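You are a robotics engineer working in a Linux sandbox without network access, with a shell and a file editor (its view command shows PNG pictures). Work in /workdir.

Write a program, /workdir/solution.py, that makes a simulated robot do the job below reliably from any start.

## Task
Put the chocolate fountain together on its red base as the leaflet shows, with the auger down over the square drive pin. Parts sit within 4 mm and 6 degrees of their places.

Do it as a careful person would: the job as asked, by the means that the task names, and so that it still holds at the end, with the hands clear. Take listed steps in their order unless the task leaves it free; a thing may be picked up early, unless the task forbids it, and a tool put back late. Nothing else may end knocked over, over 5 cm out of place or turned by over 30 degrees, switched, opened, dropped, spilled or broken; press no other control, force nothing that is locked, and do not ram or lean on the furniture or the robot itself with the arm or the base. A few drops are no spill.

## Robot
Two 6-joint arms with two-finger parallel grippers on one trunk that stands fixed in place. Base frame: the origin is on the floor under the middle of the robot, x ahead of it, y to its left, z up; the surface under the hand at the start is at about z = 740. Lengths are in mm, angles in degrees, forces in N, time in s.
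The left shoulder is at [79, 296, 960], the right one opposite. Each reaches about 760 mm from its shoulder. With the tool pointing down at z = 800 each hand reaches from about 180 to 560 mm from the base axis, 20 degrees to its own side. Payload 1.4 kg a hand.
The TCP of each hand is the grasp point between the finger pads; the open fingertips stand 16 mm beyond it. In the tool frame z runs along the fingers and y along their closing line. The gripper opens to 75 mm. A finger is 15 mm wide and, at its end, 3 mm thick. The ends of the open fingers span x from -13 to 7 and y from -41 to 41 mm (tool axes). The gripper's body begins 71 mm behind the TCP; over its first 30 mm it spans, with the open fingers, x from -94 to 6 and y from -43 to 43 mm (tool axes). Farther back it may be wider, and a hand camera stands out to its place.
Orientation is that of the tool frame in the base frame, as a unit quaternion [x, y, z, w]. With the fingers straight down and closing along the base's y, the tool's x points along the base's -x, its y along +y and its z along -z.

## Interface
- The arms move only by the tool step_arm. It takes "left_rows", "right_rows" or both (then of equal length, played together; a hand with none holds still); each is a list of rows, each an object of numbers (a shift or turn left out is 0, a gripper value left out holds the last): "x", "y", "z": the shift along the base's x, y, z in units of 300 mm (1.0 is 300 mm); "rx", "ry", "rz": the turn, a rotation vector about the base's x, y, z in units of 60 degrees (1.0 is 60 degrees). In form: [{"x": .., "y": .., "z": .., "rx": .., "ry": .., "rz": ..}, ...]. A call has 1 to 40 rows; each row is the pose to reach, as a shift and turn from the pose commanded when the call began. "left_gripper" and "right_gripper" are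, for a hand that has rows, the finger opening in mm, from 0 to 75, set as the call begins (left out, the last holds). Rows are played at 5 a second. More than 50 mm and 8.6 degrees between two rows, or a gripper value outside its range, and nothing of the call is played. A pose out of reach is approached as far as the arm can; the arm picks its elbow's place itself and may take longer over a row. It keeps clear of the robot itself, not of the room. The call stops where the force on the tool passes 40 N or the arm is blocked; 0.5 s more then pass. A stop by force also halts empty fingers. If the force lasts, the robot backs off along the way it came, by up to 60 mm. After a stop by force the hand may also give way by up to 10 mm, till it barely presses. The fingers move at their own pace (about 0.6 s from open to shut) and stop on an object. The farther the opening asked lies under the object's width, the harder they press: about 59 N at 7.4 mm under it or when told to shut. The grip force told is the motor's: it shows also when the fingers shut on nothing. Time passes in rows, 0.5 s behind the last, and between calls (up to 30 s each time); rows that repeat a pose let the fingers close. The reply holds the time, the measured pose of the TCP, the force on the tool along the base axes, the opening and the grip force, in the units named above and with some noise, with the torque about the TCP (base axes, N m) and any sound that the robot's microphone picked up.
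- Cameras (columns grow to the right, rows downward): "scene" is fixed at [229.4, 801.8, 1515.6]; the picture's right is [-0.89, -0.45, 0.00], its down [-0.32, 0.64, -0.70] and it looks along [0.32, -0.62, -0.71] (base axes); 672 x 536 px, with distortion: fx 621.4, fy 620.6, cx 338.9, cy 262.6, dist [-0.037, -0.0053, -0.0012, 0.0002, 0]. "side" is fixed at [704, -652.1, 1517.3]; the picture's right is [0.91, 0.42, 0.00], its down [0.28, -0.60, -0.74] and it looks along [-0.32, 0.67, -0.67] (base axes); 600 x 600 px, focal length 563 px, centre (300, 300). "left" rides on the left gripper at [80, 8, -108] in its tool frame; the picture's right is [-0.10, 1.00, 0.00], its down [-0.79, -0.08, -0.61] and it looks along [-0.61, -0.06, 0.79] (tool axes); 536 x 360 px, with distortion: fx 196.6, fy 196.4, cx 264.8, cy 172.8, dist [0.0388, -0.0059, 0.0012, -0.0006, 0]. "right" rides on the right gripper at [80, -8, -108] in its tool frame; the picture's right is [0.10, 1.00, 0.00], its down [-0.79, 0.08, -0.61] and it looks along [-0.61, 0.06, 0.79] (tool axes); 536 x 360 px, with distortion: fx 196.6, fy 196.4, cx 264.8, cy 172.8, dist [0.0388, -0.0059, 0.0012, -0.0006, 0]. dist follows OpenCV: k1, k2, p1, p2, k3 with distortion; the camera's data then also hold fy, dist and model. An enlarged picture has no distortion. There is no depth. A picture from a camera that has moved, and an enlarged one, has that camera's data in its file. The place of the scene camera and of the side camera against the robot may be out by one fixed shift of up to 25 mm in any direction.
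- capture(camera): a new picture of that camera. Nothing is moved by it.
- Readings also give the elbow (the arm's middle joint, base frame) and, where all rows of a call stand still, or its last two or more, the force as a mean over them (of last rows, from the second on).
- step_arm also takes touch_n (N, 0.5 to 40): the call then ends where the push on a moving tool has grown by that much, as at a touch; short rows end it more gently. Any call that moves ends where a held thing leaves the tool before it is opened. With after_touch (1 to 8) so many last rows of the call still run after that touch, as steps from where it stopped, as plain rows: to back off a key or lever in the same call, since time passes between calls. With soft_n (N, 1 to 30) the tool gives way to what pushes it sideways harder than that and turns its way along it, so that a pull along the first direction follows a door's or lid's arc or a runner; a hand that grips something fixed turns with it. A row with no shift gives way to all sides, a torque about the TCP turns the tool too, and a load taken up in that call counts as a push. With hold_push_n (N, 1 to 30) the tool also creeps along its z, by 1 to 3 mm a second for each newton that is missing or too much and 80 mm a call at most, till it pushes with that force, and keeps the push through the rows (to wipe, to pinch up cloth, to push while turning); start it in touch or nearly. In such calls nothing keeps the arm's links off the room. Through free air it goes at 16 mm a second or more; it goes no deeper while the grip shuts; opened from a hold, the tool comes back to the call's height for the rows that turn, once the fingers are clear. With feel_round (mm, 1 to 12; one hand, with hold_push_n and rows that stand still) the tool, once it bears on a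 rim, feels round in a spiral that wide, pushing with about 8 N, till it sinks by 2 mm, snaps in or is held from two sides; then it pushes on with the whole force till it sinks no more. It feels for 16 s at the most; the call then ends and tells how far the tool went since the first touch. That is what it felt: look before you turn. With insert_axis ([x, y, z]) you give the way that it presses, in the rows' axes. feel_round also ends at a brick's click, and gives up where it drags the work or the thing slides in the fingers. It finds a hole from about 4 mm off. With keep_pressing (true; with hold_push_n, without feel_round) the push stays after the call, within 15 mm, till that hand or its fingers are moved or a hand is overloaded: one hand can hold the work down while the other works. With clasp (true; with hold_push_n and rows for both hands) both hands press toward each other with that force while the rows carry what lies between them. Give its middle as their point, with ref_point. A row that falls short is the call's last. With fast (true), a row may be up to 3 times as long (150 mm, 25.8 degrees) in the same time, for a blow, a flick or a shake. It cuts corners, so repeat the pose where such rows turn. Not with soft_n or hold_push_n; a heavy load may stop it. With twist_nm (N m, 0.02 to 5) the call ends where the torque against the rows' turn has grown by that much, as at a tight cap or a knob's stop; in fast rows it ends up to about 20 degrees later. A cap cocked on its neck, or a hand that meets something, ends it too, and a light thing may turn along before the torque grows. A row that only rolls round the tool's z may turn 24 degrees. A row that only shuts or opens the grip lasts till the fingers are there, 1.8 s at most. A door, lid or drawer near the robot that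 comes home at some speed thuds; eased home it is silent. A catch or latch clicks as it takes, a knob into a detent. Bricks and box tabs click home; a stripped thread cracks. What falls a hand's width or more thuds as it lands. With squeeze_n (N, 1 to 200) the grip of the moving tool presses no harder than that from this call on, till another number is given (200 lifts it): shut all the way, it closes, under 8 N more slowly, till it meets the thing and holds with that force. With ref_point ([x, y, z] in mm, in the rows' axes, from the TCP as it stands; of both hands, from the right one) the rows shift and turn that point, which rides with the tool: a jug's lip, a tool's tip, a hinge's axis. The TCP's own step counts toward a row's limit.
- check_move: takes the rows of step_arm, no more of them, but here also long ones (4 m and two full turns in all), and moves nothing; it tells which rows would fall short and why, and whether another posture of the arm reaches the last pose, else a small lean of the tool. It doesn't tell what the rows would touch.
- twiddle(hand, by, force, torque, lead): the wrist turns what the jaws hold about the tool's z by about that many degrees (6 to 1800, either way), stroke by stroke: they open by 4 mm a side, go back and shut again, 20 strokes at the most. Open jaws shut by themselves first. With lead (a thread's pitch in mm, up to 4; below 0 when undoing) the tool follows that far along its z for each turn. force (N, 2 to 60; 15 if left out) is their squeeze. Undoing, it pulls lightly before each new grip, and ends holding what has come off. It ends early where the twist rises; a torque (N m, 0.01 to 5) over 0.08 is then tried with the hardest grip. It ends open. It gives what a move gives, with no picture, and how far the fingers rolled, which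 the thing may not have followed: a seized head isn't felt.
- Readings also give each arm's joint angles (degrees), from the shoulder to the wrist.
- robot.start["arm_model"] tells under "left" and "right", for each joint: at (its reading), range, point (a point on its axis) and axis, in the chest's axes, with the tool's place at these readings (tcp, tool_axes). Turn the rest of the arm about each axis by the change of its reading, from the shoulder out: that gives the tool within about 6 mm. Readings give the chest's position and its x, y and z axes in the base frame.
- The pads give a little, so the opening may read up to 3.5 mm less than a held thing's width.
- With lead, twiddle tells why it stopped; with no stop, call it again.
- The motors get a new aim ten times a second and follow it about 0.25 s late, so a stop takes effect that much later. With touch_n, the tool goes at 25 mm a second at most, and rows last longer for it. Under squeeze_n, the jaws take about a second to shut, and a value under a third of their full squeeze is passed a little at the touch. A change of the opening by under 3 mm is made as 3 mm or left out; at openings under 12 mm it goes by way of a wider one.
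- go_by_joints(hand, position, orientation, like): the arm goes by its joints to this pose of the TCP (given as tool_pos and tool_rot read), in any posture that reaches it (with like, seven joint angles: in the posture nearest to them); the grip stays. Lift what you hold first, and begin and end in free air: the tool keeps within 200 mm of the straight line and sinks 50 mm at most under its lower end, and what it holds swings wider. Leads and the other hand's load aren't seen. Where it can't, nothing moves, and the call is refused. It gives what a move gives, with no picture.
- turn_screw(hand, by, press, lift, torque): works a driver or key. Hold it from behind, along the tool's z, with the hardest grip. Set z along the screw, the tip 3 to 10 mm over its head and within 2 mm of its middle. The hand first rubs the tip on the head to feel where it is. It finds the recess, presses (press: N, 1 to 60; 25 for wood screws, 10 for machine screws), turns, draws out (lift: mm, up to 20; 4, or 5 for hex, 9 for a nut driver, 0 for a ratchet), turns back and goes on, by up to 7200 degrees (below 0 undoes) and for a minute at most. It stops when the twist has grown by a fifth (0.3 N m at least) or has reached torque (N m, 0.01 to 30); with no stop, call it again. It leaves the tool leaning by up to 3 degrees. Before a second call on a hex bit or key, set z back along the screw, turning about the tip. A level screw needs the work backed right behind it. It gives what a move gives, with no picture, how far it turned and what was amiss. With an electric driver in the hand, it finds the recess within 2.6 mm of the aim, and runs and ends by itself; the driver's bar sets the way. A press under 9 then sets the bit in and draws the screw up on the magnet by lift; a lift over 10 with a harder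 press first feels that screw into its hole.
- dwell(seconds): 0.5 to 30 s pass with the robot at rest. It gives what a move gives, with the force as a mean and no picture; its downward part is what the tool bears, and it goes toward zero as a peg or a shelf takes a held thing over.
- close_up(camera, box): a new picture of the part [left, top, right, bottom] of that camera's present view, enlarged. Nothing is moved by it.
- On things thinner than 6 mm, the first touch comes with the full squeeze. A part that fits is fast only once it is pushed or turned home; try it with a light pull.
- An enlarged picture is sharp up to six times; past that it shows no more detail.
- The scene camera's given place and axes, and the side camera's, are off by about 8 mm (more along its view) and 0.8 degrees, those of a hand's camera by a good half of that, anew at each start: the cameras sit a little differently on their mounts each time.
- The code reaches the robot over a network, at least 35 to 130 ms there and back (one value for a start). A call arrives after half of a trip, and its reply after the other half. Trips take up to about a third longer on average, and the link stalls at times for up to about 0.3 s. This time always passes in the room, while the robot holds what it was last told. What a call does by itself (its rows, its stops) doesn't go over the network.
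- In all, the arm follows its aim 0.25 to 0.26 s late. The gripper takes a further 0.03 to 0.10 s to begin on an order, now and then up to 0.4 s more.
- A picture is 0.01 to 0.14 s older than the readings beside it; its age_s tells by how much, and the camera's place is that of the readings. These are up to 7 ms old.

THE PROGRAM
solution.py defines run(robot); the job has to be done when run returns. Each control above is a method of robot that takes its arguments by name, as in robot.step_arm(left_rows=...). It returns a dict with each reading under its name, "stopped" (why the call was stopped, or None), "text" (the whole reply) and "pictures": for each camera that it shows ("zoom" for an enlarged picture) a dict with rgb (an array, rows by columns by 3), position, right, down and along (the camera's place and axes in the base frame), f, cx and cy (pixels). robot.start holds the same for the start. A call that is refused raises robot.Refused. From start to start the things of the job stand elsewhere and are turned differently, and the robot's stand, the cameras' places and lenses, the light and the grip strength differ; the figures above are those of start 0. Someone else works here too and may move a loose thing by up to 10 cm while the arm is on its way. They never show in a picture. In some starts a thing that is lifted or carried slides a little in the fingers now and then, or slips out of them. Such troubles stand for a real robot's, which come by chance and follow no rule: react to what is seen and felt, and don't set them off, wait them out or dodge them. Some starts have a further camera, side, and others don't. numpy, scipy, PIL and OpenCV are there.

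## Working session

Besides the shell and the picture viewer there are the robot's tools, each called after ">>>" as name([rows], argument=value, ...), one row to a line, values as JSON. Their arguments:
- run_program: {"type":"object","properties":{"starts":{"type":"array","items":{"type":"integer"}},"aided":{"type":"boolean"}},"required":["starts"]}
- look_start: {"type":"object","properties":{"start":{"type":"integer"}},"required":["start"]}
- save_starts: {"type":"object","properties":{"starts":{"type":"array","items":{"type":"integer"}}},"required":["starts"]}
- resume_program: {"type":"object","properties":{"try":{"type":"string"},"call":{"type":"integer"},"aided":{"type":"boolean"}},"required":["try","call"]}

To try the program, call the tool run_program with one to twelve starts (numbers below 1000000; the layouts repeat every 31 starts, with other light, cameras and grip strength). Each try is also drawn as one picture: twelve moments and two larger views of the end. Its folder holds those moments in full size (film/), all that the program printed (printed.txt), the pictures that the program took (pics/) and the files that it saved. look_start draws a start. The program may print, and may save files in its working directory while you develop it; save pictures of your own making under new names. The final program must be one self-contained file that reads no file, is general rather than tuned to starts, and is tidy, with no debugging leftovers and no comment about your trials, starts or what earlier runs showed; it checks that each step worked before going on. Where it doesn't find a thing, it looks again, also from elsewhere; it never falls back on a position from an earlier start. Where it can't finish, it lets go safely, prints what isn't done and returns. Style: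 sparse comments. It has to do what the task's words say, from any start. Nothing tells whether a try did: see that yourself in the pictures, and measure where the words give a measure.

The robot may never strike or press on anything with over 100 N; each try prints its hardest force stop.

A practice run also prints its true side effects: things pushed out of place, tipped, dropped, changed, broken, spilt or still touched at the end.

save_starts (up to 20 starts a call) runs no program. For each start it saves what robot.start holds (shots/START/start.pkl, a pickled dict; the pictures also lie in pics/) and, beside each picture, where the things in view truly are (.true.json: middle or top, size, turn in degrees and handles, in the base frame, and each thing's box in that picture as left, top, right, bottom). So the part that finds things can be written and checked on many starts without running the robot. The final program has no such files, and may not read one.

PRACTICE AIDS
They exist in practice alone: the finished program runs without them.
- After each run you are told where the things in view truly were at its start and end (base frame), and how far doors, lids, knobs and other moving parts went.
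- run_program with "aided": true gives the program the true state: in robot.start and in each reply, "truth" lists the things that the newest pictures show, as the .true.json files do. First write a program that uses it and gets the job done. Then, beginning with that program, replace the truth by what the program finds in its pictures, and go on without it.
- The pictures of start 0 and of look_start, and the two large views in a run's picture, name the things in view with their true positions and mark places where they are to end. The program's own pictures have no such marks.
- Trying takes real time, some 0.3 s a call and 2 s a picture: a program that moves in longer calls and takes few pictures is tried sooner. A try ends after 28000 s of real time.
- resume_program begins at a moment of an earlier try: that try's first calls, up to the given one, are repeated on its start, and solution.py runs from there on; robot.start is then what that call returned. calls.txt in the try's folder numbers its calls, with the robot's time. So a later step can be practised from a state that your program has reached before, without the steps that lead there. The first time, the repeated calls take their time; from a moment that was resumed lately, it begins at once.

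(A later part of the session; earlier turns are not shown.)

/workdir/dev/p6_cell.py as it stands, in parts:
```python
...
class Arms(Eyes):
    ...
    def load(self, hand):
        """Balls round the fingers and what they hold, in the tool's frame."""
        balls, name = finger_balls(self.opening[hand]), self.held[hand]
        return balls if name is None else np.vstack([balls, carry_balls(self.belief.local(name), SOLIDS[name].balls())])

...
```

```bash
cd /workdir/runs; grep -E "TRUE|=====|misfit|TROUBLE|wiggle|STOP" 011_start21/log.txt | cut -c1-170 | sed -n 1,400p | awk 'NR<=150' | grep -v -E "TRUE (long|short|large|small|crown|leaf)" | head -80
```

```text
 37 ===== bowl None
 92 ===== bowl None
110    TRUE bowl [512.0, 471.0, 761.0] [739.0, 783.0] tilt 1 yaw -112.0
111    TRUE bowl [508.0, 470.0, 767.0] [743.0, 791.0] tilt 2 yaw -112.0
112    TRUE bowl [513.0, 473.0, 779.0] [758.0, 799.0] tilt 0 yaw -112.0
113    TRUE bowl [515.0, 474.0, 791.0] [770.0, 812.0] tilt 0 yaw -111.0
118 ===== bowl left
119    TRUE bowl [482.0, 216.0, 909.0] [888.0, 929.0] tilt 0 yaw -141.0
127   off [ 5.8  6.6 78.4] rot [0.4 0.1 0.4] sd [0.23, 0.29, 0.22] misfit 39.18
128    TRUE bowl [474.0, 209.0, 887.0] [867.0, 908.0] tilt 0 yaw -142.0
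129    TRUE bowl [475.0, 209.0, 885.0] [864.0, 906.0] tilt 0 yaw -142.0
136   off [-1.8 -0.3 52.4] rot [ 0.3 -0.4  0.1] sd [0.19, 0.26, 0.2] misfit 26.19
140    TRUE bowl [476.0, 209.0, 878.0] [857.0, 898.0] tilt 0 yaw -142.0
141    TRUE bowl [477.0, 209.0, 873.0] [853.0, 894.0] tilt 0 yaw -142.0
142    TRUE bowl [476.0, 209.0, 870.0] [849.0, 891.0] tilt 0 yaw -142.0
143    TRUE bowl [477.0, 209.0, 868.0] [847.0, 889.0] tilt 0 yaw -142.0
144    TRUE bowl [475.0, 210.0, 865.0] [844.0, 886.0] tilt 0 yaw -142.0
145    TRUE bowl [477.0, 210.0, 863.0] [842.0, 884.0] tilt 0 yaw -142.0
150   off [-0.1  0.9 32.1] rot [-0.1 -0.1 -0.1] sd [0.17, 0.22, 0.18] misfit 16.03
151    TRUE bowl [477.0, 210.0, 860.0] [839.0, 880.0] tilt 0 yaw -142.0
152    TRUE bowl [476.0, 210.0, 857.0] [836.0, 878.0] tilt 0 yaw -142.0
153    TRUE bowl [475.0, 210.0, 853.0] [832.0, 874.0] tilt 0 yaw -142.0
154    TRUE bowl [477.0, 209.0, 850.0] [829.0, 870.0] tilt 0 yaw -142.0
155    TRUE bowl [476.0, 209.0, 848.0] [827.0, 868.0] tilt 0 yaw -142.0
156    TRUE bowl [476.0, 209.0, 843.0] [822.0, 864.0] tilt 0 yaw -142.0
157    TRUE bowl [476.0, 209.0, 839.0] [819.0, 859.0] tilt 0 yaw -142.0
158    TRUE bowl [476.0, 209.0, 836.0] [816.0, 857.0] tilt 0 yaw -142.0
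159    TRUE bowl [476.0, 209.0, 834.0] [813.0, 854.0] tilt 0 yaw -142.0
160    TRUE bowl [476.0, 209.0, 831.0] [811.0, 851.0] tilt 0 yaw -142.0
167   off [ 0.4 -0.5 -0.9] rot [ 0.2 -0.  -0.3] sd [0.15, 0.17, 0.16] misfit 0.47
175   off [ 0.4 -0.4 -1. ] rot [ 0.2 -0.1 -0.3] sd [0.14, 0.16, 0.16] misfit 0.50
178 ===== auger None
187 ===== auger None
209    TRUE auger [746.0, 314.0, 828.0] [755.0, 901.0] tilt 1 yaw -83.0
209    TRUE peg block [745.0, 313.0, 755.0] [740.0, 770.0] tilt 0 yaw -83.0
210    TRUE auger [746.0, 314.0, 837.0] [764.0, 911.0] tilt 1 yaw -83.0
211    TRUE auger [748.0, 314.0, 852.0] [779.0, 925.0] tilt 0 yaw -83.0
212    TRUE auger [747.0, 314.0, 865.0] [792.0, 938.0] tilt 1 yaw -83.0
217 ===== auger left
218    TRUE auger [479.0, 211.0, 967.0] [894.0, 1040.0] tilt 0 yaw -95.0
226   off [ 2.9  1.4 60.9] rot [-0.1 -0.3 -0.1] sd [0.29, 0.46, 0.27] misfit 30.39
227    TRUE auger [474.0, 210.0, 940.0] [867.0, 1013.0] tilt 1 yaw -95.0
228    TRUE auger [475.0, 210.0, 938.0] [864.0, 1011.0] tilt 0 yaw -95.0
234   off [-1.4  0.4 31.9] rot [-0.1 -0.5 -0.2] sd [0.27, 0.38, 0.22] misfit 15.85
235    TRUE auger [475.0, 209.0, 936.0] [863.0, 1009.0] tilt 0 yaw -95.0
236    TRUE auger [477.0, 209.0, 934.0] [861.0, 1008.0] tilt 1 yaw -95.0
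237    TRUE auger [477.0, 209.0, 930.0] [857.0, 1003.0] tilt 0 yaw -94.0
238    TRUE auger [476.0, 207.0, 930.0] [857.0, 1003.0] tilt 0 yaw -95.0
239    TRUE auger [474.0, 208.0, 928.0] [855.0, 1001.0] tilt 0 yaw -95.0
243    TRUE auger [476.0, 208.0, 926.0] [852.0, 999.0] tilt 0 yaw -95.0
244    TRUE auger [475.0, 208.0, 923.0] [850.0, 996.0] tilt 0 yaw -95.0
245    TRUE auger [476.0, 208.0, 920.0] [847.0, 993.0] tilt 0 yaw -95.0
246    TRUE auger [477.0, 209.0, 918.0] [845.0, 991.0] tilt 0 yaw -95.0
254   off [-0.4  0.  11.8] rot [-0.1  0.3  0.2] sd [0.26, 0.35, 0.21] misfit 5.83
255    TRUE auger [477.0, 209.0, 916.0] [842.0, 989.0] tilt 1 yaw -94.0
257   off [0.9 0.5 8.5] rot [-0.2  0.5  0.4] sd [0.4, 0.46, 0.36] wiggle
259   off [1.2 1.  7.2] rot [0.1 0.5 0.1] sd [0.62, 0.69, 0.54] wiggle
260    TRUE auger [477.0, 209.0, 916.0] [843.0, 989.0] tilt 0 yaw -103.0
261   off [0.7 0.3 9.5] rot [-0.2  0.6  0.8] sd [0.8, 0.85, 0.72] wiggle
262    TRUE auger [477.0, 209.0, 913.0] [840.0, 987.0] tilt 1 yaw -76.0
263   off [-0.1  1.4  6.9] rot [ 1.   0.5 -1.2] sd [1.06, 1.16, 0.92] wiggle
275   off [-1.1  0.2  7.1] rot [ 0.9  0.2 -0.8] sd [0.22, 0.25, 0.16] misfit 3.48
278   off [-0.3 -0.8  6.3] rot [ 0.6  0.3 -0.7] sd [0.35, 0.37, 0.3] wiggle
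279    TRUE base [475.0, 206.0, 795.0] [740.0, 850.0] tilt 0 yaw -179.0
279    TRUE auger [476.0, 206.0, 913.0] [839.0, 986.0] tilt 1 yaw -67.0
280   off [-0.5 -3.5  6.3] rot [ 1.   0.6 -2. ] sd [0.59, 0.6, 0.51] wiggle
281    TRUE auger [475.0, 208.0, 911.0] [838.0, 984.0] tilt 1 yaw -83.0
282    TRUE auger [476.0, 208.0, 908.0] [835.0, 981.0] tilt 1 yaw -83.0
282   off [-1.1 -2.2  1.5] rot [-0.4  1.   1.1] sd [0.77, 0.77, 0.7] wiggle
283    TRUE auger [475.0, 208.0, 906.0] [833.0, 979.0] tilt 0 yaw -84.0
290   off [ 0.2  0.4 -0.5] rot [-0.3 -0.1 -0. ] sd [0.24, 0.28, 0.19] misfit 0.32
298   off [ 0.1  0.  -0.5] rot [ 0.2 -0.1  0.1] sd [0.22, 0.25, 0.18] misfit 0.32
301 ===== long tube None
324 ===== long tube left
333   off [ -0.8  -5.3 201.3] rot [-0.1  0.1  0.1] sd [0.34, 0.41, 0.21] misfit 100.63
339   off [ -0.8   0.3 176.8] rot [-0.4  0.4  0.1] sd [0.3, 0.37, 0.2] misfit 88.40
364   off [-0.5  0.2 30.5] rot [-0.1 -0.1 -0.1] sd [0.2, 0.25, 0.18] misfit 15.24
383   off [-0.3  0.5 -0.6] rot [-0.  -0.3 -0. ] sd [0.19, 0.24, 0.18] misfit 0.37
391   off [-0.3  0.5 -0.8] rot [ 0.2 -0.1 -0. ] sd [0.18, 0.21, 0.16] misfit 0.41
394 ===== large tier None
```

```bash
cd /workdir/runs; python3 - <<'E'
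import pickle
f=open('011_start21/moves.pkl','rb'); last={}
while True:
    try: n,k,kw,r=pickle.load(f)
    except EOFError: break
    T={t['name']:t for t in r.get('truth') or []}
    if (n<2 or 230<n<300) and k!='dwell':
        print(n,[(k[9:],T[k]['centre'],T[k]['yaw'],T[k]['tilt']) for k in('fountain base','fountain auger') if k in T], r['left_ft_force'], r['left_moment'])
E
grep -E "^2(4|5|6|7|8)[0-9] .*(mv|pic)" 011_start21/log.txt | cut -c1-170; grep "STATE pin" 011_start21/log.txt
```

```text
0 [('base', [476.0, 208.0, 795.0], 175.0, 0), ('auger', [747.0, 313.0, 825.0], -83.0, 0)] [-0.2, -0.9, -0.4] [0.02, -0.01, 0.0]
235 [('base', [476.0, 208.0, 795.0], 175.0, 0), ('auger', [475.0, 209.0, 936.0], -95.0, 0)] [-1.8, 0.6, -0.5] [0.02, 0.03, -0.02]
236 [('base', [476.0, 208.0, 795.0], 175.0, 0), ('auger', [477.0, 209.0, 934.0], -95.0, 1)] [0.4, 0.1, 1.6] [0.05, 0.05, -0.03]
237 [('base', [476.0, 208.0, 795.0], 175.0, 0), ('auger', [477.0, 209.0, 930.0], -94.0, 0)] [-0.8, 0.8, -0.4] [0.01, -0.04, -0.02]
238 [('base', [476.0, 208.0, 795.0], 175.0, 0), ('auger', [476.0, 207.0, 930.0], -95.0, 0)] [1.3, -1.7, -0.7] [0.0, 0.0, 0.02]
239 [('base', [476.0, 208.0, 795.0], 175.0, 0), ('auger', [474.0, 208.0, 928.0], -95.0, 0)] [-0.7, 0.0, -0.4] [0.0, 0.02, -0.02]
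240 [('base', [476.0, 208.0, 795.0], 175.0, 0), ('auger', [475.0, 209.0, 928.0], -94.0, 0)] [0.2, 0.8, -0.4] [-0.01, 0.0, 0.0]
241 [('base', [476.0, 208.0, 795.0], 175.0, 0), ('auger', [475.0, 208.0, 927.0], -95.0, 0)] [2.5, 0.3, 0.5] [0.01, 0.07, -0.04]
242 [('base', [476.0, 208.0, 795.0], 175.0, 0), ('auger', [476.0, 208.0, 928.0], -95.0, 0)] [-0.2, -1.2, 0.6] [-0.06, 0.02, 0.03]
243 [('base', [476.0, 208.0, 795.0], 175.0, 0), ('auger', [476.0, 208.0, 926.0], -95.0, 0)] [0.3, -0.3, -0.2] [-0.04, 0.01, 0.03]
244 [('base', [476.0, 208.0, 795.0], 175.0, 0), ('auger', [475.0, 208.0, 923.0], -95.0, 0)] [0.8, -0.1, 0.9] [-0.05, 0.04, 0.0]
245 [('base', [476.0, 208.0, 795.0], 175.0, 0), ('auger', [476.0, 208.0, 920.0], -95.0, 0)] [0.0, 0.6, 0.4] [0.02, 0.04, -0.01]
246 [('base', [476.0, 208.0, 795.0], 175.0, 0), ('auger', [477.0, 209.0, 918.0], -95.0, 0)] [-2.1, 0.1, 2.4] [0.06, 0.13, -0.01]
247 [('base', [477.0, 208.0, 795.0], 175.0, 0), ('auger', [477.0, 209.0, 918.0], -94.0, 1)] [-4.6, 0.2, 5.4] [0.11, 0.28, -0.03]
248 [('base', [477.0, 208.0, 795.0], 175.0, 0), ('auger', [477.0, 209.0, 918.0], -94.0, 1)] [-4.9, 1.9, 6.1] [0.1, 0.29, -0.04]
249 [('base', [477.0, 208.0, 795.0], 175.0, 0), ('auger', [477.0, 209.0, 917.0], -94.0, 0)] [2.0, -0.3, -1.6] [-0.01, -0.17, -0.02]
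255 [('base', [477.0, 208.0, 795.0], 175.0, 0), ('auger', [477.0, 209.0, 916.0], -94.0, 1)] [-0.3, 0.4, -0.5] [0.04, 0.01, 0.01]
256 [('base', [477.0, 208.0, 795.0], 175.0, 0), ('auger', [477.0, 209.0, 916.0], -94.0, 1)] [-0.3, -0.3, 0.4] [-0.01, -0.02, 0.0]
257 [('base', [477.0, 208.0, 795.0], 175.0, 0), ('auger', [477.0, 209.0, 915.0], -94.0, 1)] [1.4, -0.5, -0.6] [0.01, -0.03, 0.02]
258 [('base', [477.0, 208.0, 795.0], 175.0, 0), ('auger', [477.0, 210.0, 914.0], -85.0, 1)] [0.3, 0.4, 0.1] [0.0, 0.07, -0.13]
259 [('base', [477.0, 208.0, 795.0], 175.0, 0), ('auger', [477.0, 209.0, 914.0], -84.0, 1)] [3.3, -0.7, -1.0] [-0.01, -0.15, -0.11]
260 [('base', [477.0, 208.0, 795.0], 175.0, 0), ('auger', [477.0, 209.0, 916.0], -103.0, 0)] [-0.6, -1.0, 1.3] [0.01, 0.02, 0.11]
261 [('base', [477.0, 208.0, 795.0], 175.0, 0), ('auger', [477.0, 209.0, 916.0], -103.0, 1)] [0.2, -0.2, -0.3] [-0.01, 0.03, 0.04]
262 [('base', [476.0, 208.0, 795.0], 176.0, 0), ('auger', [477.0, 209.0, 913.0], -76.0, 1)] [1.3, 2.9, -3.4] [0.07, -0.25, -0.53]
263 [('base', [475.0, 208.0, 795.0], 177.0, 0), ('auger', [476.0, 209.0, 913.0], -76.0, 1)] [0.9, 0.3, 0.5] [0.11, 0.01, -0.43]
264 [('base', [475.0, 208.0, 795.0], 177.0, 0), ('auger', [475.0, 208.0, 913.0], -75.0, 1)] [-3.8, 2.0, 5.2] [0.07, 0.32, -0.48]
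265 [('base', [475.0, 208.0, 795.0], 177.0, 0), ('auger', [475.0, 208.0, 913.0], -75.0, 1)] [-4.5, 1.9, 2.7] [0.09, 0.18, -0.49]
266 [('base', [475.0, 208.0, 795.0], 177.0, 0), ('auger', [475.0, 208.0, 913.0], -75.0, 1)] [-6.0, 3.2, 5.4] [0.08, 0.31, -0.45]
267 [('base', [475.0, 208.0, 795.0], 177.0, 0), ('auger', [475.0, 208.0, 913.0], -75.0, 1)] [-5.7, 2.3, 7.8] [0.03, 0.4, -0.51]
268 [('base', [475.0, 208.0, 795.0], 177.0, 0), ('auger', [475.0, 208.0, 913.0], -75.0, 1)] [-8.5, 2.3, 8.3] [0.05, 0.44, -0.51]
269 [('base', [475.0, 208.0, 795.0], 177.0, 0), ('auger', [475.0, 208.0, 913.0], -75.0, 1)] [-8.6, 1.8, 8.3] [0.04, 0.51, -0.48]
270 [('base', [475.0, 208.0, 795.0], 177.0, 0), ('auger', [476.0, 208.0, 913.0], -75.0, 1)] [1.6, 0.6, -3.5] [0.04, -0.24, -0.48]
276 [('base', [475.0, 208.0, 795.0], 177.0, 0), ('auger', [475.0, 208.0, 913.0], -75.0, 1)] [-1.7, 0.6, 2.6] [0.06, 0.15, -0.47]
277 [('base', [475.0, 208.0, 795.0], 177.0, 0), ('auger', [475.0, 208.0, 913.0], -75.0, 1)] [0.2, 1.0, 2.3] [0.05, 0.03, -0.49]
278 [('base', [475.0, 208.0, 795.0], 177.0, 0), ('auger', [476.0, 209.0, 913.0], -75.0, 1)] [1.3, 0.7, 1.3] [0.07, 0.06, -0.5]
279 [('base', [475.0, 206.0, 795.0], -179.0, 0), ('auger', [476.0, 206.0, 913.0], -67.0, 1)] [-0.9, 2.6, 0.4] [0.04, -0.05, -0.93]
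280 [('base', [474.0, 206.0, 795.0], -178.0, 0), ('auger', [475.0, 206.0, 912.0], -66.0, 1)] [-1.6, 1.4, 1.9] [-0.03, 0.03, -0.84]
281 [('base', [474.0, 206.0, 795.0], -178.0, 0), ('auger', [475.0, 208.0, 911.0], -83.0, 1)] [-1.7, 0.0, -1.6] [-0.01, -0.05, 0.03]
282 [('base', [474.0, 206.0, 795.0], -178.0, 0), ('auger', [476.0, 208.0, 908.0], -83.0, 1)] [1.4, -1.2, 0.0] [-0.01, 0.01, 0.01]
283 [('base', [474.0, 206.0, 795.0], -178.0, 0), ('auger', [475.0, 208.0, 906.0], -84.0, 0)] [0.3, -0.7, 0.2] [-0.07, 0.04, -0.01]
284 [('base', [474.0, 206.0, 795.0], -178.0, 0), ('auger', [475.0, 208.0, 905.0], -84.0, 0)] [-0.9, -0.5, 2.1] [0.01, 0.18, -0.03]
285 [('base', [474.0, 206.0, 795.0], -178.0, 0), ('auger', [475.0, 208.0, 905.0], -84.0, 0)] [-1.6, 0.1, 0.1] [-0.05, 0.1, 0.0]
291 [('base', [474.0, 206.0, 795.0], -178.0, 0), ('auger', [475.0, 207.0, 905.0], -84.0, 0)] [-0.1, 0.0, 0.6] [-0.04, 0.0, 0.0]
292 [('base', [474.0, 206.0, 795.0], -178.0, 0), ('auger', [475.0, 207.0, 905.0], -84.0, 0)] [0.3, 0.4, 0.8] [-0.01, 0.01, -0.01]
293 [('base', [474.0, 206.0, 795.0], -178.0, 0), ('auger', [475.0, 207.0, 905.0], -84.0, 0)] [-1.6, 0.7, -2.9] [-0.01, -0.05, -0.05]
240  mv l 1r [ 0.8  0.1 -0. ] err [-0.4  0.9 -0.1] [-0.  -0.1  0.4] F [0 1 0] st [ 1.7 -0.1  0.3] op 24.2
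241  mv l 1r [ 0.4 -0.9  0. ] err [-0.5 -1.1 -0.4] [ 0.1  0.2 -0.1] F [2 0 0] st [2.2 1.  0.7] op 24.2
242  mv l 1r [ 0.5  1.1 -0.1] err [0.3 0.3 0.8] [ 0.1 -0.   0.1] F [ 0 -1  1] st [ 1.9  0.8 -0. ] op 24.2
243  mv l 1r [-0.3 -0.3 -2.5] err [ 0.6 -0.  -0.2] [ 0.  -0.1 -0.1] F [0 0 0] st [1.2 0.8 0.2] op 24.2
244  mv l 1r [-0.6  0.  -2.5] err [-0.1 -0.2  0.2] [ 0.  -0.  -0.1] F [1 0 1] st [ 1.3  1.  -0. ] op 24.2
245  mv l 1r [ 0.1  0.2 -2.5] err [ 0.4 -0.5 -0.2] [-0.  -0.2 -0.1] F [0 1 0] st [1.  1.5 0.2] op 24.2
246  mv l 1r [-0.3  0.5 -5.5] err [1.2 0.3 3. ] [ 0.1 -0.6  0. ] F [-2  0  2] st [-0.3  1.2 -2.8] op 24.2
247  mv l 1r [ 0.3 -0.3 -4.5] err [-0.3  0.3  4.1] [-0.  -0.3  0.1] F [-5  0  5] st [ 0.1  0.9 -6.9] op 24.2
248  mv l 1r [ 0.  -0.3 -4.3] err [0.2 1.  3.8] [-0.2 -0.3 -0. ] F [-5  2  6] st [ -0.1  -0.2 -10.6] op 24.2
249  mv l 1r [-0.1  0.  11.7] err [ -0.3  -0.5 -11.2] [0.1 0.7 0. ] F [ 2  0 -2] st [0.2 0.4 0.5] op 24.2
254 pic 86 left x1.5 bo75/35/s1n9 au72/77/s1n12 le71/53/s1n5 shtu61/62/s1n1 !cr59/16/s1n0
254 pic 87 scene x4.8 bo82/69/s0n7 ba61/24/s2n2 !pi89/18/s0n0
254 pic 88 right x1.9 bo70/94/s1n8 ba69/22/s1n1 au71/81/s1n6 pebl68/67/s0n1
254 pic 89 side x3.6 bo77/80/s2n6 ba70/28/s2n1 au73/87/s2n9 !pi94/21/s0n0
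255  mv l 1r [ 0.  -0.  -3.6] err [1.2 0.1 0.8] [0.1 0.2 0.1] F [0 0 0] st [-0.1 -0.1 -1.1] op 24.0
256  mv l 1r [ 0. -0.  0.] err [-0.1  0.   0.1] [-0.1  0.  -0.1] F [0 0 0] st [ 0.  -0.1 -1.2] op 24.0
257  mv l 10r [0. 0. 0.] err [ 0.5  0.5 -0.6] [-0.1  0.   0.2] F [ 1  0 -1] st [-0.5 -0.6 -0.6] op 24.0
258  mv l 2r [-0.9 -0.8  0.5] err [ 0.2 -0.9 -1.4] [ 0.2 -0.2 -0.7] F [0 0 0] st [-0.7  0.3  0.7] op 24.0
259  mv l 10r [ 0. -0.  0.] err [-0.   0.8  0.1] [0.2 0.2 0.4] F [ 3 -1 -1] st [-0.7 -0.5  0.6] op 24.0
260  mv l 4r [ 1.8  1.5 -0.7] err [-0.7  0.3  2. ] [-0.3 -0.4  0.8] F [-1 -1  1] st [-0.  -0.8 -1.4] op 24.0
261  mv l 10r [-0. -0.  0.] err [ 0.4 -0.4  0.3] [-0.1  0.5 -0. ] F [0 0 0] st [-0.4 -0.4 -1.7] op 24.0
262  mv l 6r [-2.8 -2.5  1.5] err [-0.1 -1.5 -2.5] [ 1.1  0.2 -2.5] F [ 1  3 -3] st [-0.3  1.1  0.8] op 24.0
263  mv l 10r [0. 0. 0.] err [-0.4  0.9 -0.1] [0.3 0.1 0.4] F [1 0 0] st [0.1 0.2 0.9] op 24.0
264  mv l 1r [-0.  -0.2 -2.8] err [-0.4 -0.4  2.3] [ 0.2 -0.2 -0.2] F [-4  2  5] st [ 0.5  0.6 -1.4] op 24.0
265  mv l 1r [-0.2  0.4 -2.5] err [ 0.1 -0.5  2.4] [-0.3 -0.2 -0.3] F [-4  2  3] st [ 0.4  1.1 -3.8] op 24.0
266  mv l 1r [-0.1  0.5 -2.5] err [ 0.3 -0.3  2.3] [-0.1 -0.2 -0.1] F [-6  3  5] st [ 0.1  1.4 -6.1] op 24.0
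267  mv l 1r [-0.   0.3 -2.4] err [-0.1 -0.2  2.2] [ 0.1 -0.2 -0.2] F [-6  2  8] st [ 0.1  1.6 -8.4] op 24.0
268  mv l 1r [-0.1  0.2 -2.5] err [-0.2 -0.4  2.4] [-0.  -0.2  0.1] F [-8  2  8] st [  0.4   2.  -10.7] op 24.0
269  mv l 1r [ 0.2  0.4 -2.4] err [0.  0.7 2. ] [-0.  -0.1  0.3] F [-9  2  8] st [  0.3   1.3 -12.8] op 24.0
270  mv l 1r [-0.1  0.1 13.8] err [  0.2  -0.2 -12.8] [-0.1  0.6 -0.2] F [ 2  1 -4] st [0.1 1.5 0.1] op 24.0
275 pic 90 left x1.5 bo61/42/s2n11 au74/77/s1n12 le64/38/s2n5
275 pic 91 scene x4.0 bo82/84/s4n5 ba69/29/s4n1 au64/43/s2n8 le79/16/s3n2
275 pic 92 right x1.9 bo71/94/s3n8 ba74/22/s1n1 au67/73/s1n4 pebl72/67/s0n1
275 pic 93 side x3.7 bo80/79/s4n6 ba70/26/s5n1 au71/84/s2n7
276  mv l 1r [ 0.  -0.  -3.4] err [ 0.8 -0.6  2.3] [-0.   0.  -0.2] F [-2  1  3] st [ 0.1  1.7 -2.8] op 24.0
277  mv l 1r [-0.  0.  0.] err [0.  0.3 0.2] [ 0.  -0.1  0.2] F [0 1 2] st [ 0.1  1.4 -3. ] op 24.0
278  mv l 10r [ 0. -0. -0.] err [ 0.1 -0.3  0.1] [-0.3  0.2  0.1] F [1 1 1] st [-0.   1.7 -3.1] op 24.0
279  mv l 2r [-0.5 -0.8  1.1] err [ 0.4 -1.4 -0.1] [ 0.5  0.4 -1.6] F [-1  3  0] st [-0.5  3.1 -3.1] op 24.0
280  mv l 10r [-0.  0. -0.] err [-0.4 -1.8  0. ] [-0.1 -0.1  0.4] F [-2  1  2] st [-0.1  4.9 -3.1] op 24.0
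281  mv l 4r [ 1.1  1.4 -1.8] err [-0.5  3.5 -1.6] [-1.5  0.2  3.2] F [-2  0 -2] st [ 0.4  1.4 -1.5] op 24.0
282  mv l 10r [ 0. -0.  0.] err [ 0.7 -0.3 -3.1] [0.  0.4 0. ] F [ 1 -1  0] st [-0.3  1.7  1.6] op 24.0
283  mv l 1r [ 0.6  1.5 -2.7] err [-1.1 -1.1  0.7] [-0.3  0.2 -0.3] F [ 0 -1  0] st [0.7 2.8 0.9] op 24.0
284  mv l 1r [ 0.5  0.5 -2.5] err [-0.8 -0.5  1.2] [-0.2  0.1 -0.2] F [-1  0  2] st [ 1.5  3.4 -0.3] op 24.0
285  mv l 1r [-0.   0.   1.3] err [ 0.1  0.2 -1.1] [ 0.  0. -0.] F [-2  0  0] st [1.4 3.2 0.8] op 24.0
184 STATE pin cpu 48 auger [ 9.4 -2.1  0.1] yaw -82.7; base [ 9.7 -0.6  0.8]; bowl [ 9.2 -2.2 -0.1]; crown [ 9.2 -1.9 -0. ]; large tier [ 9.6 -2.  -0.2]; leaflet [-10.1  -3.5  -0.1] yaw 2.4; long tube [ 9.8 -2.6 -0.1]; peg block [ 9.  -2.1 -0.4] yaw 6.8; pin [486 207 741] yaw -4.7; short tube [ 9.2 -2.5  0.2]; small tier [ 9.3 -2.3 -0.2] | err [ 8.2 -2.2  4.5  1.9 -2.2  0.1] [ 1.9  0.6 -2.5  0.8  1.3 -2.7]
```

```bash
cd /workdir/runs; python3 - <<'E'
import pickle,glob,numpy as np
for d in sorted(glob.glob('011*')):
    f=open(d+'/moves.pkl','rb'); T={}
    while True:
        try: n,k,kw,r=pickle.load(f)
        except EOFError: break
        T.update({t['name']:t for t in r.get('truth') or []})
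    b=np.array(T['fountain base']['centre'][:2])
    print(d,' '.join(f"{k.replace('fountain ','').replace('tower ','')[:7]}{(np.array(T[k]['centre'][:2])-b).astype(int)}t{T[k]['tilt']}" for k in ('fountain bowl','fountain auger','long tower tube','large fountain tier','short tower tube','small fountain tier','fountain crown') if k in T))
E
for d in 011_start27 011_start12 011_start19; do echo $d; grep -B1 "STATE [bacls][oruha]" $d/log.txt | grep -E "off|STATE" | cut -c1-110; done
```

```text
011_start0 bowl[ 0 -1]t0 auger[ 0 -1]t0 long tu[ 1 -1]t0 large t[ 2 -1]t0 short t[ 0 -1]t2 small t[ 0 -1]t2 crown[-1  0]t1
011_start10 bowl[0 0]t0 auger[ 0 -1]t0 long tu[ 1 -1]t0 large t[ 2 -1]t0 short t[ 1 -1]t1 small t[1 0]t1 crown[ 0 -1]t1
011_start12 bowl[2 0]t0 auger[1 0]t0 long tu[2 0]t0 large t[3 0]t0 short t[2 1]t1 small t[1 2]t1 crown[1 2]t1
011_start13 bowl[0 0]t0 auger[-1  0]t0 long tu[0 0]t0 large t[0 0]t0 short t[1 0]t0 small t[2 0]t0 crown[1 0]t0
011_start15 bowl[1 0]t0 auger[1 0]t0 long tu[1 0]t0 large t[ 1 -1]t0 short t[ 0 -1]t0 small t[1 0]t0 crown[1 0]t0
011_start19 bowl[0 0]t0 auger[-1  0]t0 long tu[0 0]t0 large t[0 0]t0 short t[0 1]t1 small t[0 1]t1 crown[0 2]t1
011_start21 bowl[1 2]t0 auger[1 1]t0 long tu[0 2]t0 large t[1 2]t0 short t[0 2]t0 small t[1 3]t0 crown[0 2]t0
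011_start27 bowl[-1  1]t0 auger[-1  0]t0 long tu[0 1]t0 large t[1 1]t0 short t[-1  3]t3 small t[-1  3]t3 crown[-1  3]t1
011_start3 bowl[ 87 242]t0 auger[365  77]t0 long tu[201  20]t0 large t[  33 -213]t0 short t[ 205 -290]t0 small t[ 115 -439]t0 crown[ 195 -157]t0
011_start6 bowl[1 0]t0 auger[1 0]t0 long tu[1 0]t0 large t[0 1]t0 short t[1 0]t1 small t[0 1]t1 crown[0 1]t1
011_start7 bowl[-19 214]t0 auger[174 143]t0 long tu[200  56]t0 large t[-150 -183]t0 short t[  94 -309]t0 small t[ -80 -359]t0 crown[   3 -208]t0
011_start8 bowl[1 0]t0 auger[0 0]t0 long tu[1 1]t0 large t[1 1]t0 short t[1 0]t0 small t[1 1]t0 crown[0 1]t1
011_start27
 27 STATE calibrated cpu 15 auger [-5.4 14.2  0. ] yaw -116.4; base [-8.2 15.4  0.2]; bowl [-6. 16. -0.]; crow
 31 STATE calibrated cpu 16 auger [-7.3  5.8  0. ] yaw -116.3; base [-9.4  6.6  0.2]; bowl [-7.6  7.  -0. ]; c
117   off [ 0.2  0.1 -0.8] rot [ 0.2 -0.1 -0.1] sd [0.15, 0.21, 0.16] misfit 0.38
117 STATE bowl cpu 34 auger [-26.1   1.6   0.1] yaw -116.2; base [-26.5   1.7   0.8]; bowl [-25.3   0.7   0. ]
200   off [ 0.3 -0.6 -0.6] rot [ 0.3 -0.2  0.3] sd [0.26, 0.3, 0.2] misfit 0.70
200 STATE auger cpu 52 auger [-26.9   1.2   0.1] yaw -94.3; base [-28.    2.2   0.8]; bowl [-26.7   1.1   0. ]
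287   off [ 0.9  0.1 -0.7] rot [ 0.2 -0.1 -0.1] sd [0.2, 0.24, 0.16] misfit 0.41
287 STATE long tube cpu 66 auger [-26.6   1.5   0.2] yaw -93.5; base [-27.8   1.9   0.8]; bowl [-26.6   0.8   
378   off [ 1.4  0.4 -0.7] rot [ 0.2 -0.   0. ] sd [0.15, 0.18, 0.14] misfit 0.60
378 STATE large tier cpu 82 auger [-26.7   1.7   0.2] yaw -93.3; base [-27.9   2.1   0.8]; bowl [-26.7   1.   
570   off [ 0.3  0.2 -0.8] rot [-1.6 -2.2  0.2] sd [0.18, 0.22, 0.14] misfit 1.43
570 STATE short tube cpu 132 auger [-27.    0.4   0.2] yaw -93.3; base [-28.1   1.7   0.8]; bowl [-26.9   0.6 
783   off [-0.3  2.8 -1. ] rot [ 0.7 -1.   0.2] sd [0.2, 0.26, 0.13] misfit 0.85
783 STATE crown cpu 178 auger [-26.9   1.    0.2] yaw -93.4; base [-28.1   1.3   0.8]; bowl [-26.8   0.2   0.1
011_start12
 33 STATE calibrated cpu 16 auger [-7.7  8.3 -0.2] yaw -101.9; base [-6.3  8.   0.3]; bowl [-8.6  7.4 -0. ]; c
 37 STATE calibrated cpu 17 auger [ 1.7  4.2 -0.2] yaw -102.1; base [3.2 4.9 0.4]; bowl [ 1.4  4.6 -0. ]; crow
171   off [ 0.6  0.4 -1.1] rot [ 0.  -0.1  0. ] sd [0.14, 0.16, 0.16] misfit 0.55
171 STATE bowl cpu 43 auger [10.   1.   0.1] yaw -101.6; base [11.3  2.   0.7]; bowl [ 9.9  1.4 -0.4]; crown [
258   off [ 0.2 -0.3 -0.8] rot [ 0.1 -0.   1.5] sd [0.21, 0.23, 0.16] misfit 0.51
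258 STATE auger cpu 59 auger [10.5  1.5 -0.4] yaw -78.9; base [11.3  2.   0.6]; bowl [ 9.9  1.2 -0.4]; crown [
356   off [ 1.2  0.2 -1.2] rot [ 0.1 -0.   0.2] sd [0.19, 0.21, 0.16] misfit 0.59
356 STATE long tube cpu 77 auger [10.4  1.8 -0.3] yaw -78.1; base [11.3  2.   0.7]; bowl [ 9.8  2.2 -0.4]; cro
464   off [ 2.1 -0.3 -1.1] rot [-0.  -0.1 -0.1] sd [0.15, 0.16, 0.15] misfit 0.98
464 STATE large tier cpu 97 auger [10.6  1.7 -0.3] yaw -77.6; base [11.5  1.9  0.7]; bowl [10.1  2.1 -0.4]; cr
559   off [ 0.9  0.  -1.2] rot [ 0.4 -0.5 -0.1] sd [0.18, 0.2, 0.14] misfit 0.62
559 STATE short tube cpu 119 auger [10.7  1.5 -0.2] yaw -77.5; base [11.6  1.6  0.8]; bowl [10.3  1.8 -0.4]; c
760   off [ 0.3  0.6 -1.4] rot [-1.  -0.9  0.2] sd [0.19, 0.23, 0.14] misfit 0.71
760 STATE crown cpu 156 auger [10.5  1.5 -0.2] yaw -77.5; base [11.5  1.7  0.8]; bowl [10.1  1.9 -0.3]; crown 
011_start19
 23 STATE calibrated cpu 13 auger [0.7 0.9 0. ] yaw -100.1; base [-1.8  2.5  0.1]; bowl [0.1 3.5 0. ]; crown [
 27 STATE calibrated cpu 14 auger [ 2.7 -2.4 -0. ] yaw -100.2; base [ 0.4 -0.7  0.2]; bowl [ 2.5  0.5 -0. ]; c
110   off [ 0.3 -0.  -0.7] rot [ 0.3 -0.1 -0.1] sd [0.16, 0.21, 0.2] misfit 0.36
110 STATE bowl cpu 31 auger [ 0.5 -3.7  0.1] yaw -100.3; base [-0.7 -3.   0.6]; bowl [-0.4 -3.2 -0.1]; crown [
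192   off [ 0.3 -0.3 -0.7] rot [ 0.2 -0.1  2. ] sd [0.25, 0.31, 0.22] misfit 0.40
192 STATE auger cpu 49 auger [-1.6 -2.6 -0.1] yaw -77.0; base [-1.6 -2.   0.6]; bowl [-1.3 -2.1 -0.1]; crown [
290   off [ 1.  -0.  -0.9] rot [ 0.2 -0.1 -0.1] sd [0.22, 0.31, 0.24] misfit 0.46
290 STATE long tube cpu 66 auger [-1.1 -3.2 -0.1] yaw -75.7; base [-1.1 -2.6  0.7]; bowl [-0.7 -2.7 -0.1]; cro
377   off [ 0.8 -0.2 -0.9] rot [ 0.3 -0.1  0.2] sd [0.15, 0.21, 0.2] misfit 0.45
377 STATE large tier cpu 83 auger [-1.  -2.5 -0.1] yaw -75.4; base [-1.  -1.9  0.7]; bowl [-0.6 -2.  -0.1]; cr
552   off [ 0.7 -0.3 -1. ] rot [-0.7 -2.7 -0.2] sd [0.22, 0.28, 0.21] misfit 1.31
552 STATE short tube cpu 125 auger [ 0.7 -1.8 -0. ] yaw -75.4; base [-0.2 -1.1  0.7]; bowl [ 0.1 -1.2 -0.1]; c
711   off [ 0.6  1.1 -1.2] rot [-0.7 -0.2  0.2] sd [0.23, 0.36, 0.24] misfit 0.60
711 STATE crown cpu 157 auger [ 0.2 -0.9 -0. ] yaw -75.4; base [-0.7 -0.1  0.7]; bowl [-0.3 -0.2 -0.1]; crown 
```

```bash
cd /workdir/runs; awk '$1>=425 && $1<=520' 011_start27/log.txt | grep -v -E "pic |route" | cut -c1-150 | head -120
```

```text
425    TRUE short tube [421.0, 273.0, 1005.0] [966.0, 1043.0] tilt 0 yaw -97.0
425  mv l 1r [  1.2  -0.1 -12. ] err [ 0.2 -0.1  2.7] [-0.1 -0.1 -0.2] F [3 0 2] st [2.7 0.3 3. ] op 35.0
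425   off [ 1.2 -0.2 61.9] rot [-0.2 -0.1 -0.2] sd [0.53, 0.59, 0.49] lag -0.7
426    TRUE short tube [421.0, 274.0, 992.0] [954.0, 1030.0] tilt 0 yaw -96.0
426  mv l 1r [ -0.2   0.1 -12. ] err [-0.   0.6 -1.1] [ 0.2 -0.2  0.2] F [-2  0 -2] st [ 2.7 -0.3  4. ] op 35.0
426   off [ 1.1  1.  48.8] rot [ 0.2 -0.2  0.2] sd [0.6, 0.65, 0.57] lag -1.6
427    TRUE short tube [420.0, 274.0, 984.0] [946.0, 1022.0] tilt 0 yaw -96.0
427  mv l 1r [ 0.1 -0.7 -9.2] err [-0.3  0.2  0.9] [ 0.2 -0.1  0.2] F [0 0 1] st [ 3.  -0.5  3.2] op 35.0
427   off [ 0.7  0.6 40.5] rot [ 0.2 -0.1  0.2] sd [0.66, 0.7, 0.62] lag -0.4
428    TRUE short tube [421.0, 272.0, 978.0] [940.0, 1016.0] tilt 1 yaw -97.0
428  mv l 1r [ 0.3 -0.2 -5.8] err [ 0.1 -0.5  0.5] [-0.2 -0.2 -0.3] F [ 0 -1  0] st [ 2.9 -0.   2.6] op 35.0
428   off [ 1.2 -0.7 35.2] rot [-0.3 -0.2 -0.2] sd [0.7, 0.74, 0.66] lag 0.1
429    TRUE short tube [421.0, 273.0, 974.0] [936.0, 1012.0] tilt 0 yaw -96.0
429  mv l 1r [-0.1  0.5 -3.8] err [ 0.3 -0.6 -0.3] [ 0.1 -0.1  0. ] F [2 1 1] st [2.6 0.6 3. ] op 35.0
429   off [ 1.3 -0.2 31.1] rot [ 0.2 -0.1  0. ] sd [0.74, 0.78, 0.7] lag -0.3
430  mv l 1r [-0.3  0.6 -2.5] err [0.5 0.6 1. ] [-0.   0.1  0.1] F [1 0 0] st [2.1 0.  2. ] op 35.0
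430   off [ 1.3  0.7 29.7] rot [-0.   0.1  0.1] sd [0.77, 0.8, 0.73] lag 0.8
431    TRUE short tube [420.0, 273.0, 970.0] [931.0, 1008.0] tilt 0 yaw -97.0
431  mv l 1r [-0.5 -0.6 -2.5] err [-0.3  0.3 -0.7] [ 0.   0.2 -0. ] F [0 1 0] st [ 2.4 -0.3  2.7] op 35.0
431   off [ 0.3  0.5 26.5] rot [ 0.   0.2 -0. ] sd [0.8, 0.84, 0.76] lag -0.0
432    TRUE short tube [420.0, 273.0, 967.0] [929.0, 1005.0] tilt 0 yaw -97.0
432  mv l 1r [ 0.3 -0.3 -2.4] err [-0.4 -0.3  0.3] [-0.1  0.2 -0.1] F [ 0 -1  1] st [2.8 0.  2.3] op 35.0
432   off [ 0.2 -0.2 24.4] rot [-0.1  0.2 -0.1] sd [0.83, 0.86, 0.79] lag 0.4
437   off [ 1.   1.2 23.6] rot [-0. -0.  0.] sd [0.2, 0.25, 0.14] misfit 11.79
438    TRUE short tube [420.0, 273.0, 964.0] [926.0, 1002.0] tilt 0 yaw -97.0
438  mv l 1r [-0.1 -1.2 -3.8] err [ 0.1 -0.   1. ] [-0.1 -0.  -0.1] F [ 0  0 -1] st [ 2.6 -0.4  1.9] op 35.0
438   off [ 1.  -0.1 20.7] rot [-0.2 -0.  -0. ] sd [0.3, 0.34, 0.26] lag -2.2
439    TRUE short tube [420.0, 273.0, 960.0] [922.0, 998.0] tilt 0 yaw -96.0
439  mv l 1r [-0.1  0.  -2.7] err [ 0.1 -0.1 -0.9] [-0.1  0.   0.1] F [0 2 1] st [ 2.5 -0.2  2.8] op 35.0
439   off [ 0.9 -0.  17.2] rot [-0.1  0.   0.1] sd [0.38, 0.41, 0.35] lag -2.6
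440    TRUE short tube [421.0, 273.0, 957.0] [919.0, 995.0] tilt 0 yaw -97.0
440  mv l 1r [-0.1  0.1 -2.5] err [ 0.4 -0.1 -0.2] [-0.  -0.2  0. ] F [1 0 0] st [ 2.1 -0.1  3. ] op 35.0
440   off [ 1.5 -0.  14.4] rot [-0.  -0.2  0. ] sd [0.44, 0.47, 0.41] lag -2.4
441    TRUE short tube [420.0, 273.0, 955.0] [917.0, 993.0] tilt 0 yaw -96.0
441  mv l 1r [-0.5  0.1 -2.6] err [-0.  -0.1  0.3] [ 0.  -0.  -0.1] F [1 0 0] st [ 2.1 -0.1  2.7] op 35.0
441   off [ 0.7  0.  12.2] rot [ 0.  -0.  -0.1] sd [0.49, 0.52, 0.47] lag -1.6
442    TRUE short tube [420.0, 273.0, 953.0] [915.0, 991.0] tilt 0 yaw -97.0
442  mv l 1r [-0.1  0.  -2.5] err [ 0.3 -0.3  0. ] [ 0.  -0.2 -0.1] F [1 0 0] st [1.8 0.3 2.7] op 35.0
442   off [ 1.  -0.2  9.6] rot [ 0.  -0.1 -0.1] sd [0.54, 0.56, 0.51] lag -1.3
443    TRUE short tube [420.0, 273.0, 949.0] [911.0, 987.0] tilt 0 yaw -96.0
443  mv l 1r [-0.5  0.3 -3.9] err [-0.1 -0.4 -0.1] [-0.   0.1 -0. ] F [2 1 1] st [1.9 0.7 2.8] op 35.0
443   off [ 0.1 -0.3  5.7] rot [-0.   0.1 -0. ] sd [0.59, 0.61, 0.56] lag -1.1
444    TRUE short tube [420.0, 273.0, 947.0] [909.0, 985.0] tilt 0 yaw -96.0
444  mv l 1r [-0.   0.3 -2.5] err [ 0.1 -0.1  0.5] [-0.   0.1 -0. ] F [0 0 0] st [1.8 0.8 2.3] op 35.0
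444   off [ 0.2 -0.1  3.7] rot [-0.   0.1 -0. ] sd [0.62, 0.63, 0.59] lag -0.4
445    TRUE short tube [420.0, 272.0, 944.0] [906.0, 982.0] tilt 0 yaw -96.0
445  mv l 1r [-0.2  0.1 -2.5] err [ 0.1 -0.  -0.1] [0.  0.1 0.1] F [-1  0  0] st [1.6 0.8 2.4] op 35.0
445   off [0.1 0.1 1.1] rot [0.1 0.1 0.1] sd [0.65, 0.67, 0.63] lag -0.4
446  mv l 1r [-0.2 -0.  -2.5] err [0.7 1.1 1.4] [ 0.  -0.1  0.2] F [-2 -1 -1] st [ 0.9 -0.3  1.1] op 35.0
446   off [ 0.9  1.  -0.1] rot [ 0.  -0.1  0.1] sd [0.68, 0.7, 0.66] lag 1.0
447  mv l 1r [-0.7 -1.1 -2.5] err [ 1.2 -0.6  2.8] [ 0.  -0.6  0.2] F [0 0 4] st [-0.3  0.3 -1.8] op 35.0
447   off [ 2.  -0.5  0.1] rot [ 0.1 -0.6  0.1] sd [0.72, 0.73, 0.69] lag 3.5
448  mv l 1r [-0.   0.   2.8] err [-0.4  1.1 -3.2] [0.1 0.2 0.1] F [-1  0  0] st [ 0.1 -0.8  1.4] op 35.0
453   off [ 1.7  0.5 -0.6] rot [ 0.2 -0.4  0.3] sd [0.19, 0.23, 0.14] misfit 0.70
454  mv l 1r [-1.2 -0.3 -2. ] err [0.7 0.1 2.4] [ 0.2 -0.4 -0. ] F [1 0 1] st [-0.8 -0.6 -0.8] op 35.0
455  mv l 1r [-0.9 -0.1 -0.9] err [1.  0.2 0.8] [0. 0. 0.] F [0 1 3] st [-1.7 -0.8 -1.6] op 35.0
456  mv l 1r [-0.  -0.2 -0.9] err [0.  0.1 1. ] [ 0.1  0.1 -0.1] F [0 0 2] st [-1.7 -0.8 -2.6] op 35.0
457  mv l 1r [-0.   0.   3.6] err [-0.3 -0.4 -3.2] [ 0.   0.1 -0. ] F [0 0 0] st [-1.4 -0.4  0.6] op 35.0
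462   off [ 1.5  0.2 -0.6] rot [ 0.2 -0.5 -0. ] sd [0.19, 0.22, 0.13] misfit 0.65
463    TRUE short tube [422.0, 272.0, 943.0] [904.0, 982.0] tilt 2 yaw -97.0
463  mv l 5r [0. 0. 0.] err [-2.2 -0.4 -0.1] [-0.2 -0.  -0.2] F [-1  1  0] st [ 0.4 -0.2  1.6] op 44.9
464  mv l 5r [ 0.  0. -0.] err [-0.1  0.   0. ] [ 0.   0.2 -0. ] F [-1  0  0] st [ 0.5 -0.2  1.6] op 74.9
465  mv l 4r [-25.3   1.2  70. ] err [ 0.8  0.4 -0.3] [-0.1 -0.2 -0.1] F [-1  0 -2] st [-0.4 -0.6  1.9] op 74.9
470   off [ 1.   0.3 -0.7] rot [ 0.2  2.1 -0. ] sd [0.18, 0.22, 0.14] misfit 1.72
473 ===== short tube None
478   off [ 1.   0.3 -0.7] rot [ 0.2  2.2 -0. ] sd [0.16, 0.19, 0.11] misfit 1.72
479  mv r 28r [-121.8 -648.9  -37.9] err [ 0.9  0.5 -2.7] [0.  0.2 0.7] F [1 0 1] st [-0.2 -0.4  0.8] op 74.9
480  mv l 1r [5.5 1.5 0.8] err [-0.1 -1.   1.5] [-0.2 -0.6 -0.1] F [-1 -1 -1] st [-0.4  0.8 -0. ] op 74.9
485  mv l 4r [ 25.5  -0.4 -59.3] err [-0.8 -0.3  1.6] [-0.1  0.4 -0.1] F [-1  0  2] st [ 0.3  0.2 -1.2] op 74.9
488  mv l 1r [ 0.4  0.1 -8.2] err [-0.6 -0.8 -0.1] [-0.1  0.2 -0.1] F [ 0 -1  1] st [ 0.8  0.8 -0.7] op 74.9
489  mv l 1r [ 0.6  0.8 -5. ] err [1.  0.6 0.4] [-0.  -0.1  0. ] F [0 0 0] st [-0.1  0.2 -1.1] op 74.9
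490  mv l 1r [-1.  -0.6  0. ] err [ 0.6  0.4 -0.2] [ 0. -0. -0.] F [1 0 0] st [-0.7 -0.2 -0.9] op 74.9
493  mv l 1r [-0.8 -0.5  0. ] err [-0.  -0.6 -0.4] [-0.1  0.2 -0.1] F [0 0 1] st [-0.9  0.2 -0.1] op 74.9
494  mv l 1r [0.1 0.6 0.9] err [-0.2 -0.4 -0.8] [-0.  -0.1  0. ] F [1 0 1] st [-0.7  0.6  0.7] op 74.9
495  mv l 1r [0.2 0.4 0.8] err [-0.2  0.6 -0.9] [-0.   0.2  0. ] F [0 0 0] st [-0.6  0.1  1.6] op 74.9
496  mv l 1r [ 0.2 -0.5  0.9] err [-0.2  0.2 -0.8] [ 0. -0. -0.] F [ 0  0 -1] st [-0.4 -0.1  2.4] op 74.9
496 grip miss [0.7 0.2 0.4]
497  mv l 5r [0. 0. 0.] err [-0.6 -0.6  0.7] [0.1 0.1 0. ] F [-1  0  0] st [0.2 0.5 1.7] op 35.0
497 inhand [40.3  0.  45.5] tilt [47.1  0. ] spin 10.1
498  mv r 28r [127.7 648.7  38.4] err [-0.7 -1.2  1.8] [ 0.1  0.2 -0.5] F [-1 -1  0] st [ 0.8  1.1 -0.9] op 74.9
505   off [ 0.7  0.8 -0.3] rot [-0.1  2.1  0. ] sd [0.19, 0.23, 0.14] misfit 1.57
506  mv l 1r [-3.3 -1.  -1.6] err [ 1.7 -0.5  2.5] [-0.2  0.  -0.1] F [1 0 2] st [-1.7  0.3 -0.2] op 35.0
507  mv l 1r [-1.9  0.5 -0.8] err [ 0.1 -0.7  1.2] [ 0.1 -0.5  0.1] F [2 0 3] st [-1.8  1.  -1.4] op 35.0
508  mv l 1r [-0.1  0.6 -1.2] err [0.4 1.  1.1] [-0.  -0.5  0.1] F [2 0 2] st [-2.2  0.  -2.4] op 35.0
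509  mv l 1r [-0.   0.   3.5] err [-1.3 -1.  -2.8] [ 0.   0.5 -0.3] F [ 1 -1  0] st [-0.9  1.   0.3] op 35.0
514   off [-0.5  1.1 -0.4] rot [ 0.1 -0.   0.1] sd [0.19, 0.22, 0.13] misfit 0.33
515    TRUE short tube [418.0, 273.0, 943.0] [903.0, 982.0] tilt 3 yaw -96.0
515  mv l 5r [-0. -0.  0.] err [-0.8 -0.5  0.2] [ 0.   0.4 -0.1] F [ 0 -1 -1] st [-0.2  0.1  1.2] op 44.9
516  mv l 5r [ 0. -0.  0.] err [-0.  -0.2  0.1] [-0.1  0.  -0.1] F [0 0 0] st [-0.2  0.3  1.1] op 74.9
517  mv l 4r [-25.2   2.2  70. ] err [ 0.6  0.8 -1.1] [-0.1  0.3  0.1] F [ 0 -2 -1] st [-0.8 -0.5  2.3] op 74.9
```

```bash
cd /workdir/runs; python3 - <<'E'
import pickle,glob,numpy as np
for d in sorted(glob.glob('01*')+glob.glob('009*')):
    try: f=open(d+'/moves.pkl','rb')
    except: continue
    T={}; prev=75; out=[]; pend=0
    while True:
        try: n,k,kw,r=pickle.load(f)
        except Exception: break
        T.update({t['name']:t for t in r.get('truth') or []})
        op=min(r['left_opening'],r['right_opening'])
        if 'short tower tube' not in T: continue
        s,l=T['short tower tube'],T['long tower tube']
        if op>70 and prev<70 and abs(s['centre'][2]-943)<3: pend=2
        if pend:
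            pend-=1
            if not pend: out.append(f"rel{(s['yaw']-l['yaw'])%90:.0f} t{s['tilt']} {(np.array(s['centre'][:2])-l['centre'][:2]).astype(int)} z{s['foot_top_z'][0]:.0f}")
        prev=op
    print(d,' | '.join(out))
print(s)
E
```

```text
010_start11 rel86 t4 [-2  2] z903 | rel87 t5 [-2  2] z902 | rel87 t4 [0 2] z903
010_start13 
010_start19 
010_start27 
010_start4 rel36 t2 [-1  0] z904 | rel36 t2 [-2  0] z904 | rel36 t2 [-1  0] z904
010_start8 rel75 t0 [0 0] z905
011_start0 rel66 t2 [-2  0] z904 | rel66 t2 [-2  0] z904 | rel65 t2 [-2  0] z904 | rel65 t2 [-1  0] z904
011_start10 rel25 t3 [-2  0] z904 | rel26 t3 [-1 -2] z903 | rel27 t4 [-2  1] z903 | rel28 t1 [0 0] z904 | rel30 t1 [0 1] z904 | rel30 t1 [0 1] z904 | rel30 t1 [0 1] z904 | rel30 t1 [0 0] z904
011_start12 rel3 t1 [0 0] z905 | rel2 t1 [0 1] z905 | rel1 t1 [0 1] z904
011_start13 rel78 t0 [0 1] z905 | rel78 t0 [1 0] z905 | rel78 t0 [1 0] z905
011_start15 rel49 t0 [-1 -1] z905 | rel49 t0 [-1 -1] z905 | rel49 t0 [-1 -1] z905
011_start19 rel57 t2 [0 2] z904 | rel58 t4 [-2  2] z903 | rel58 t3 [-1  1] z904 | rel59 t1 [0 1] z904 | rel59 t1 [0 1] z904
011_start21 rel51 t0 [0 0] z905 | rel51 t0 [0 0] z905 | rel51 t0 [0 0] z905
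011_start27 rel84 t2 [2 0] z904 | rel85 t3 [-2  1] z903 | rel86 t3 [-2  1] z903 | rel85 t1 [0 1] z904 | rel85 t1 [0 1] z904 | rel85 t3 [-1  2] z904
011_start3 
011_start6 rel63 t4 [-2  1] z903 | rel63 t2 [-2  1] z904 | rel62 t3 [-2  1] z903 | rel61 t2 [-1  1] z904 | rel60 t1 [0 0] z904
011_start7 
011_start8 rel76 t0 [ 0 -1] z905 | rel77 t0 [ 0 -1] z905 | rel77 t0 [ 0 -1] z905
{'name': 'short tower tube', 'centre': [393.0, 320.0, 943.0], 'size': [44.0, 44.0, 76.0], 'yaw': 7.0, 'tilt': 0, 'foot_top_z': [905.0, 981.0]}
```

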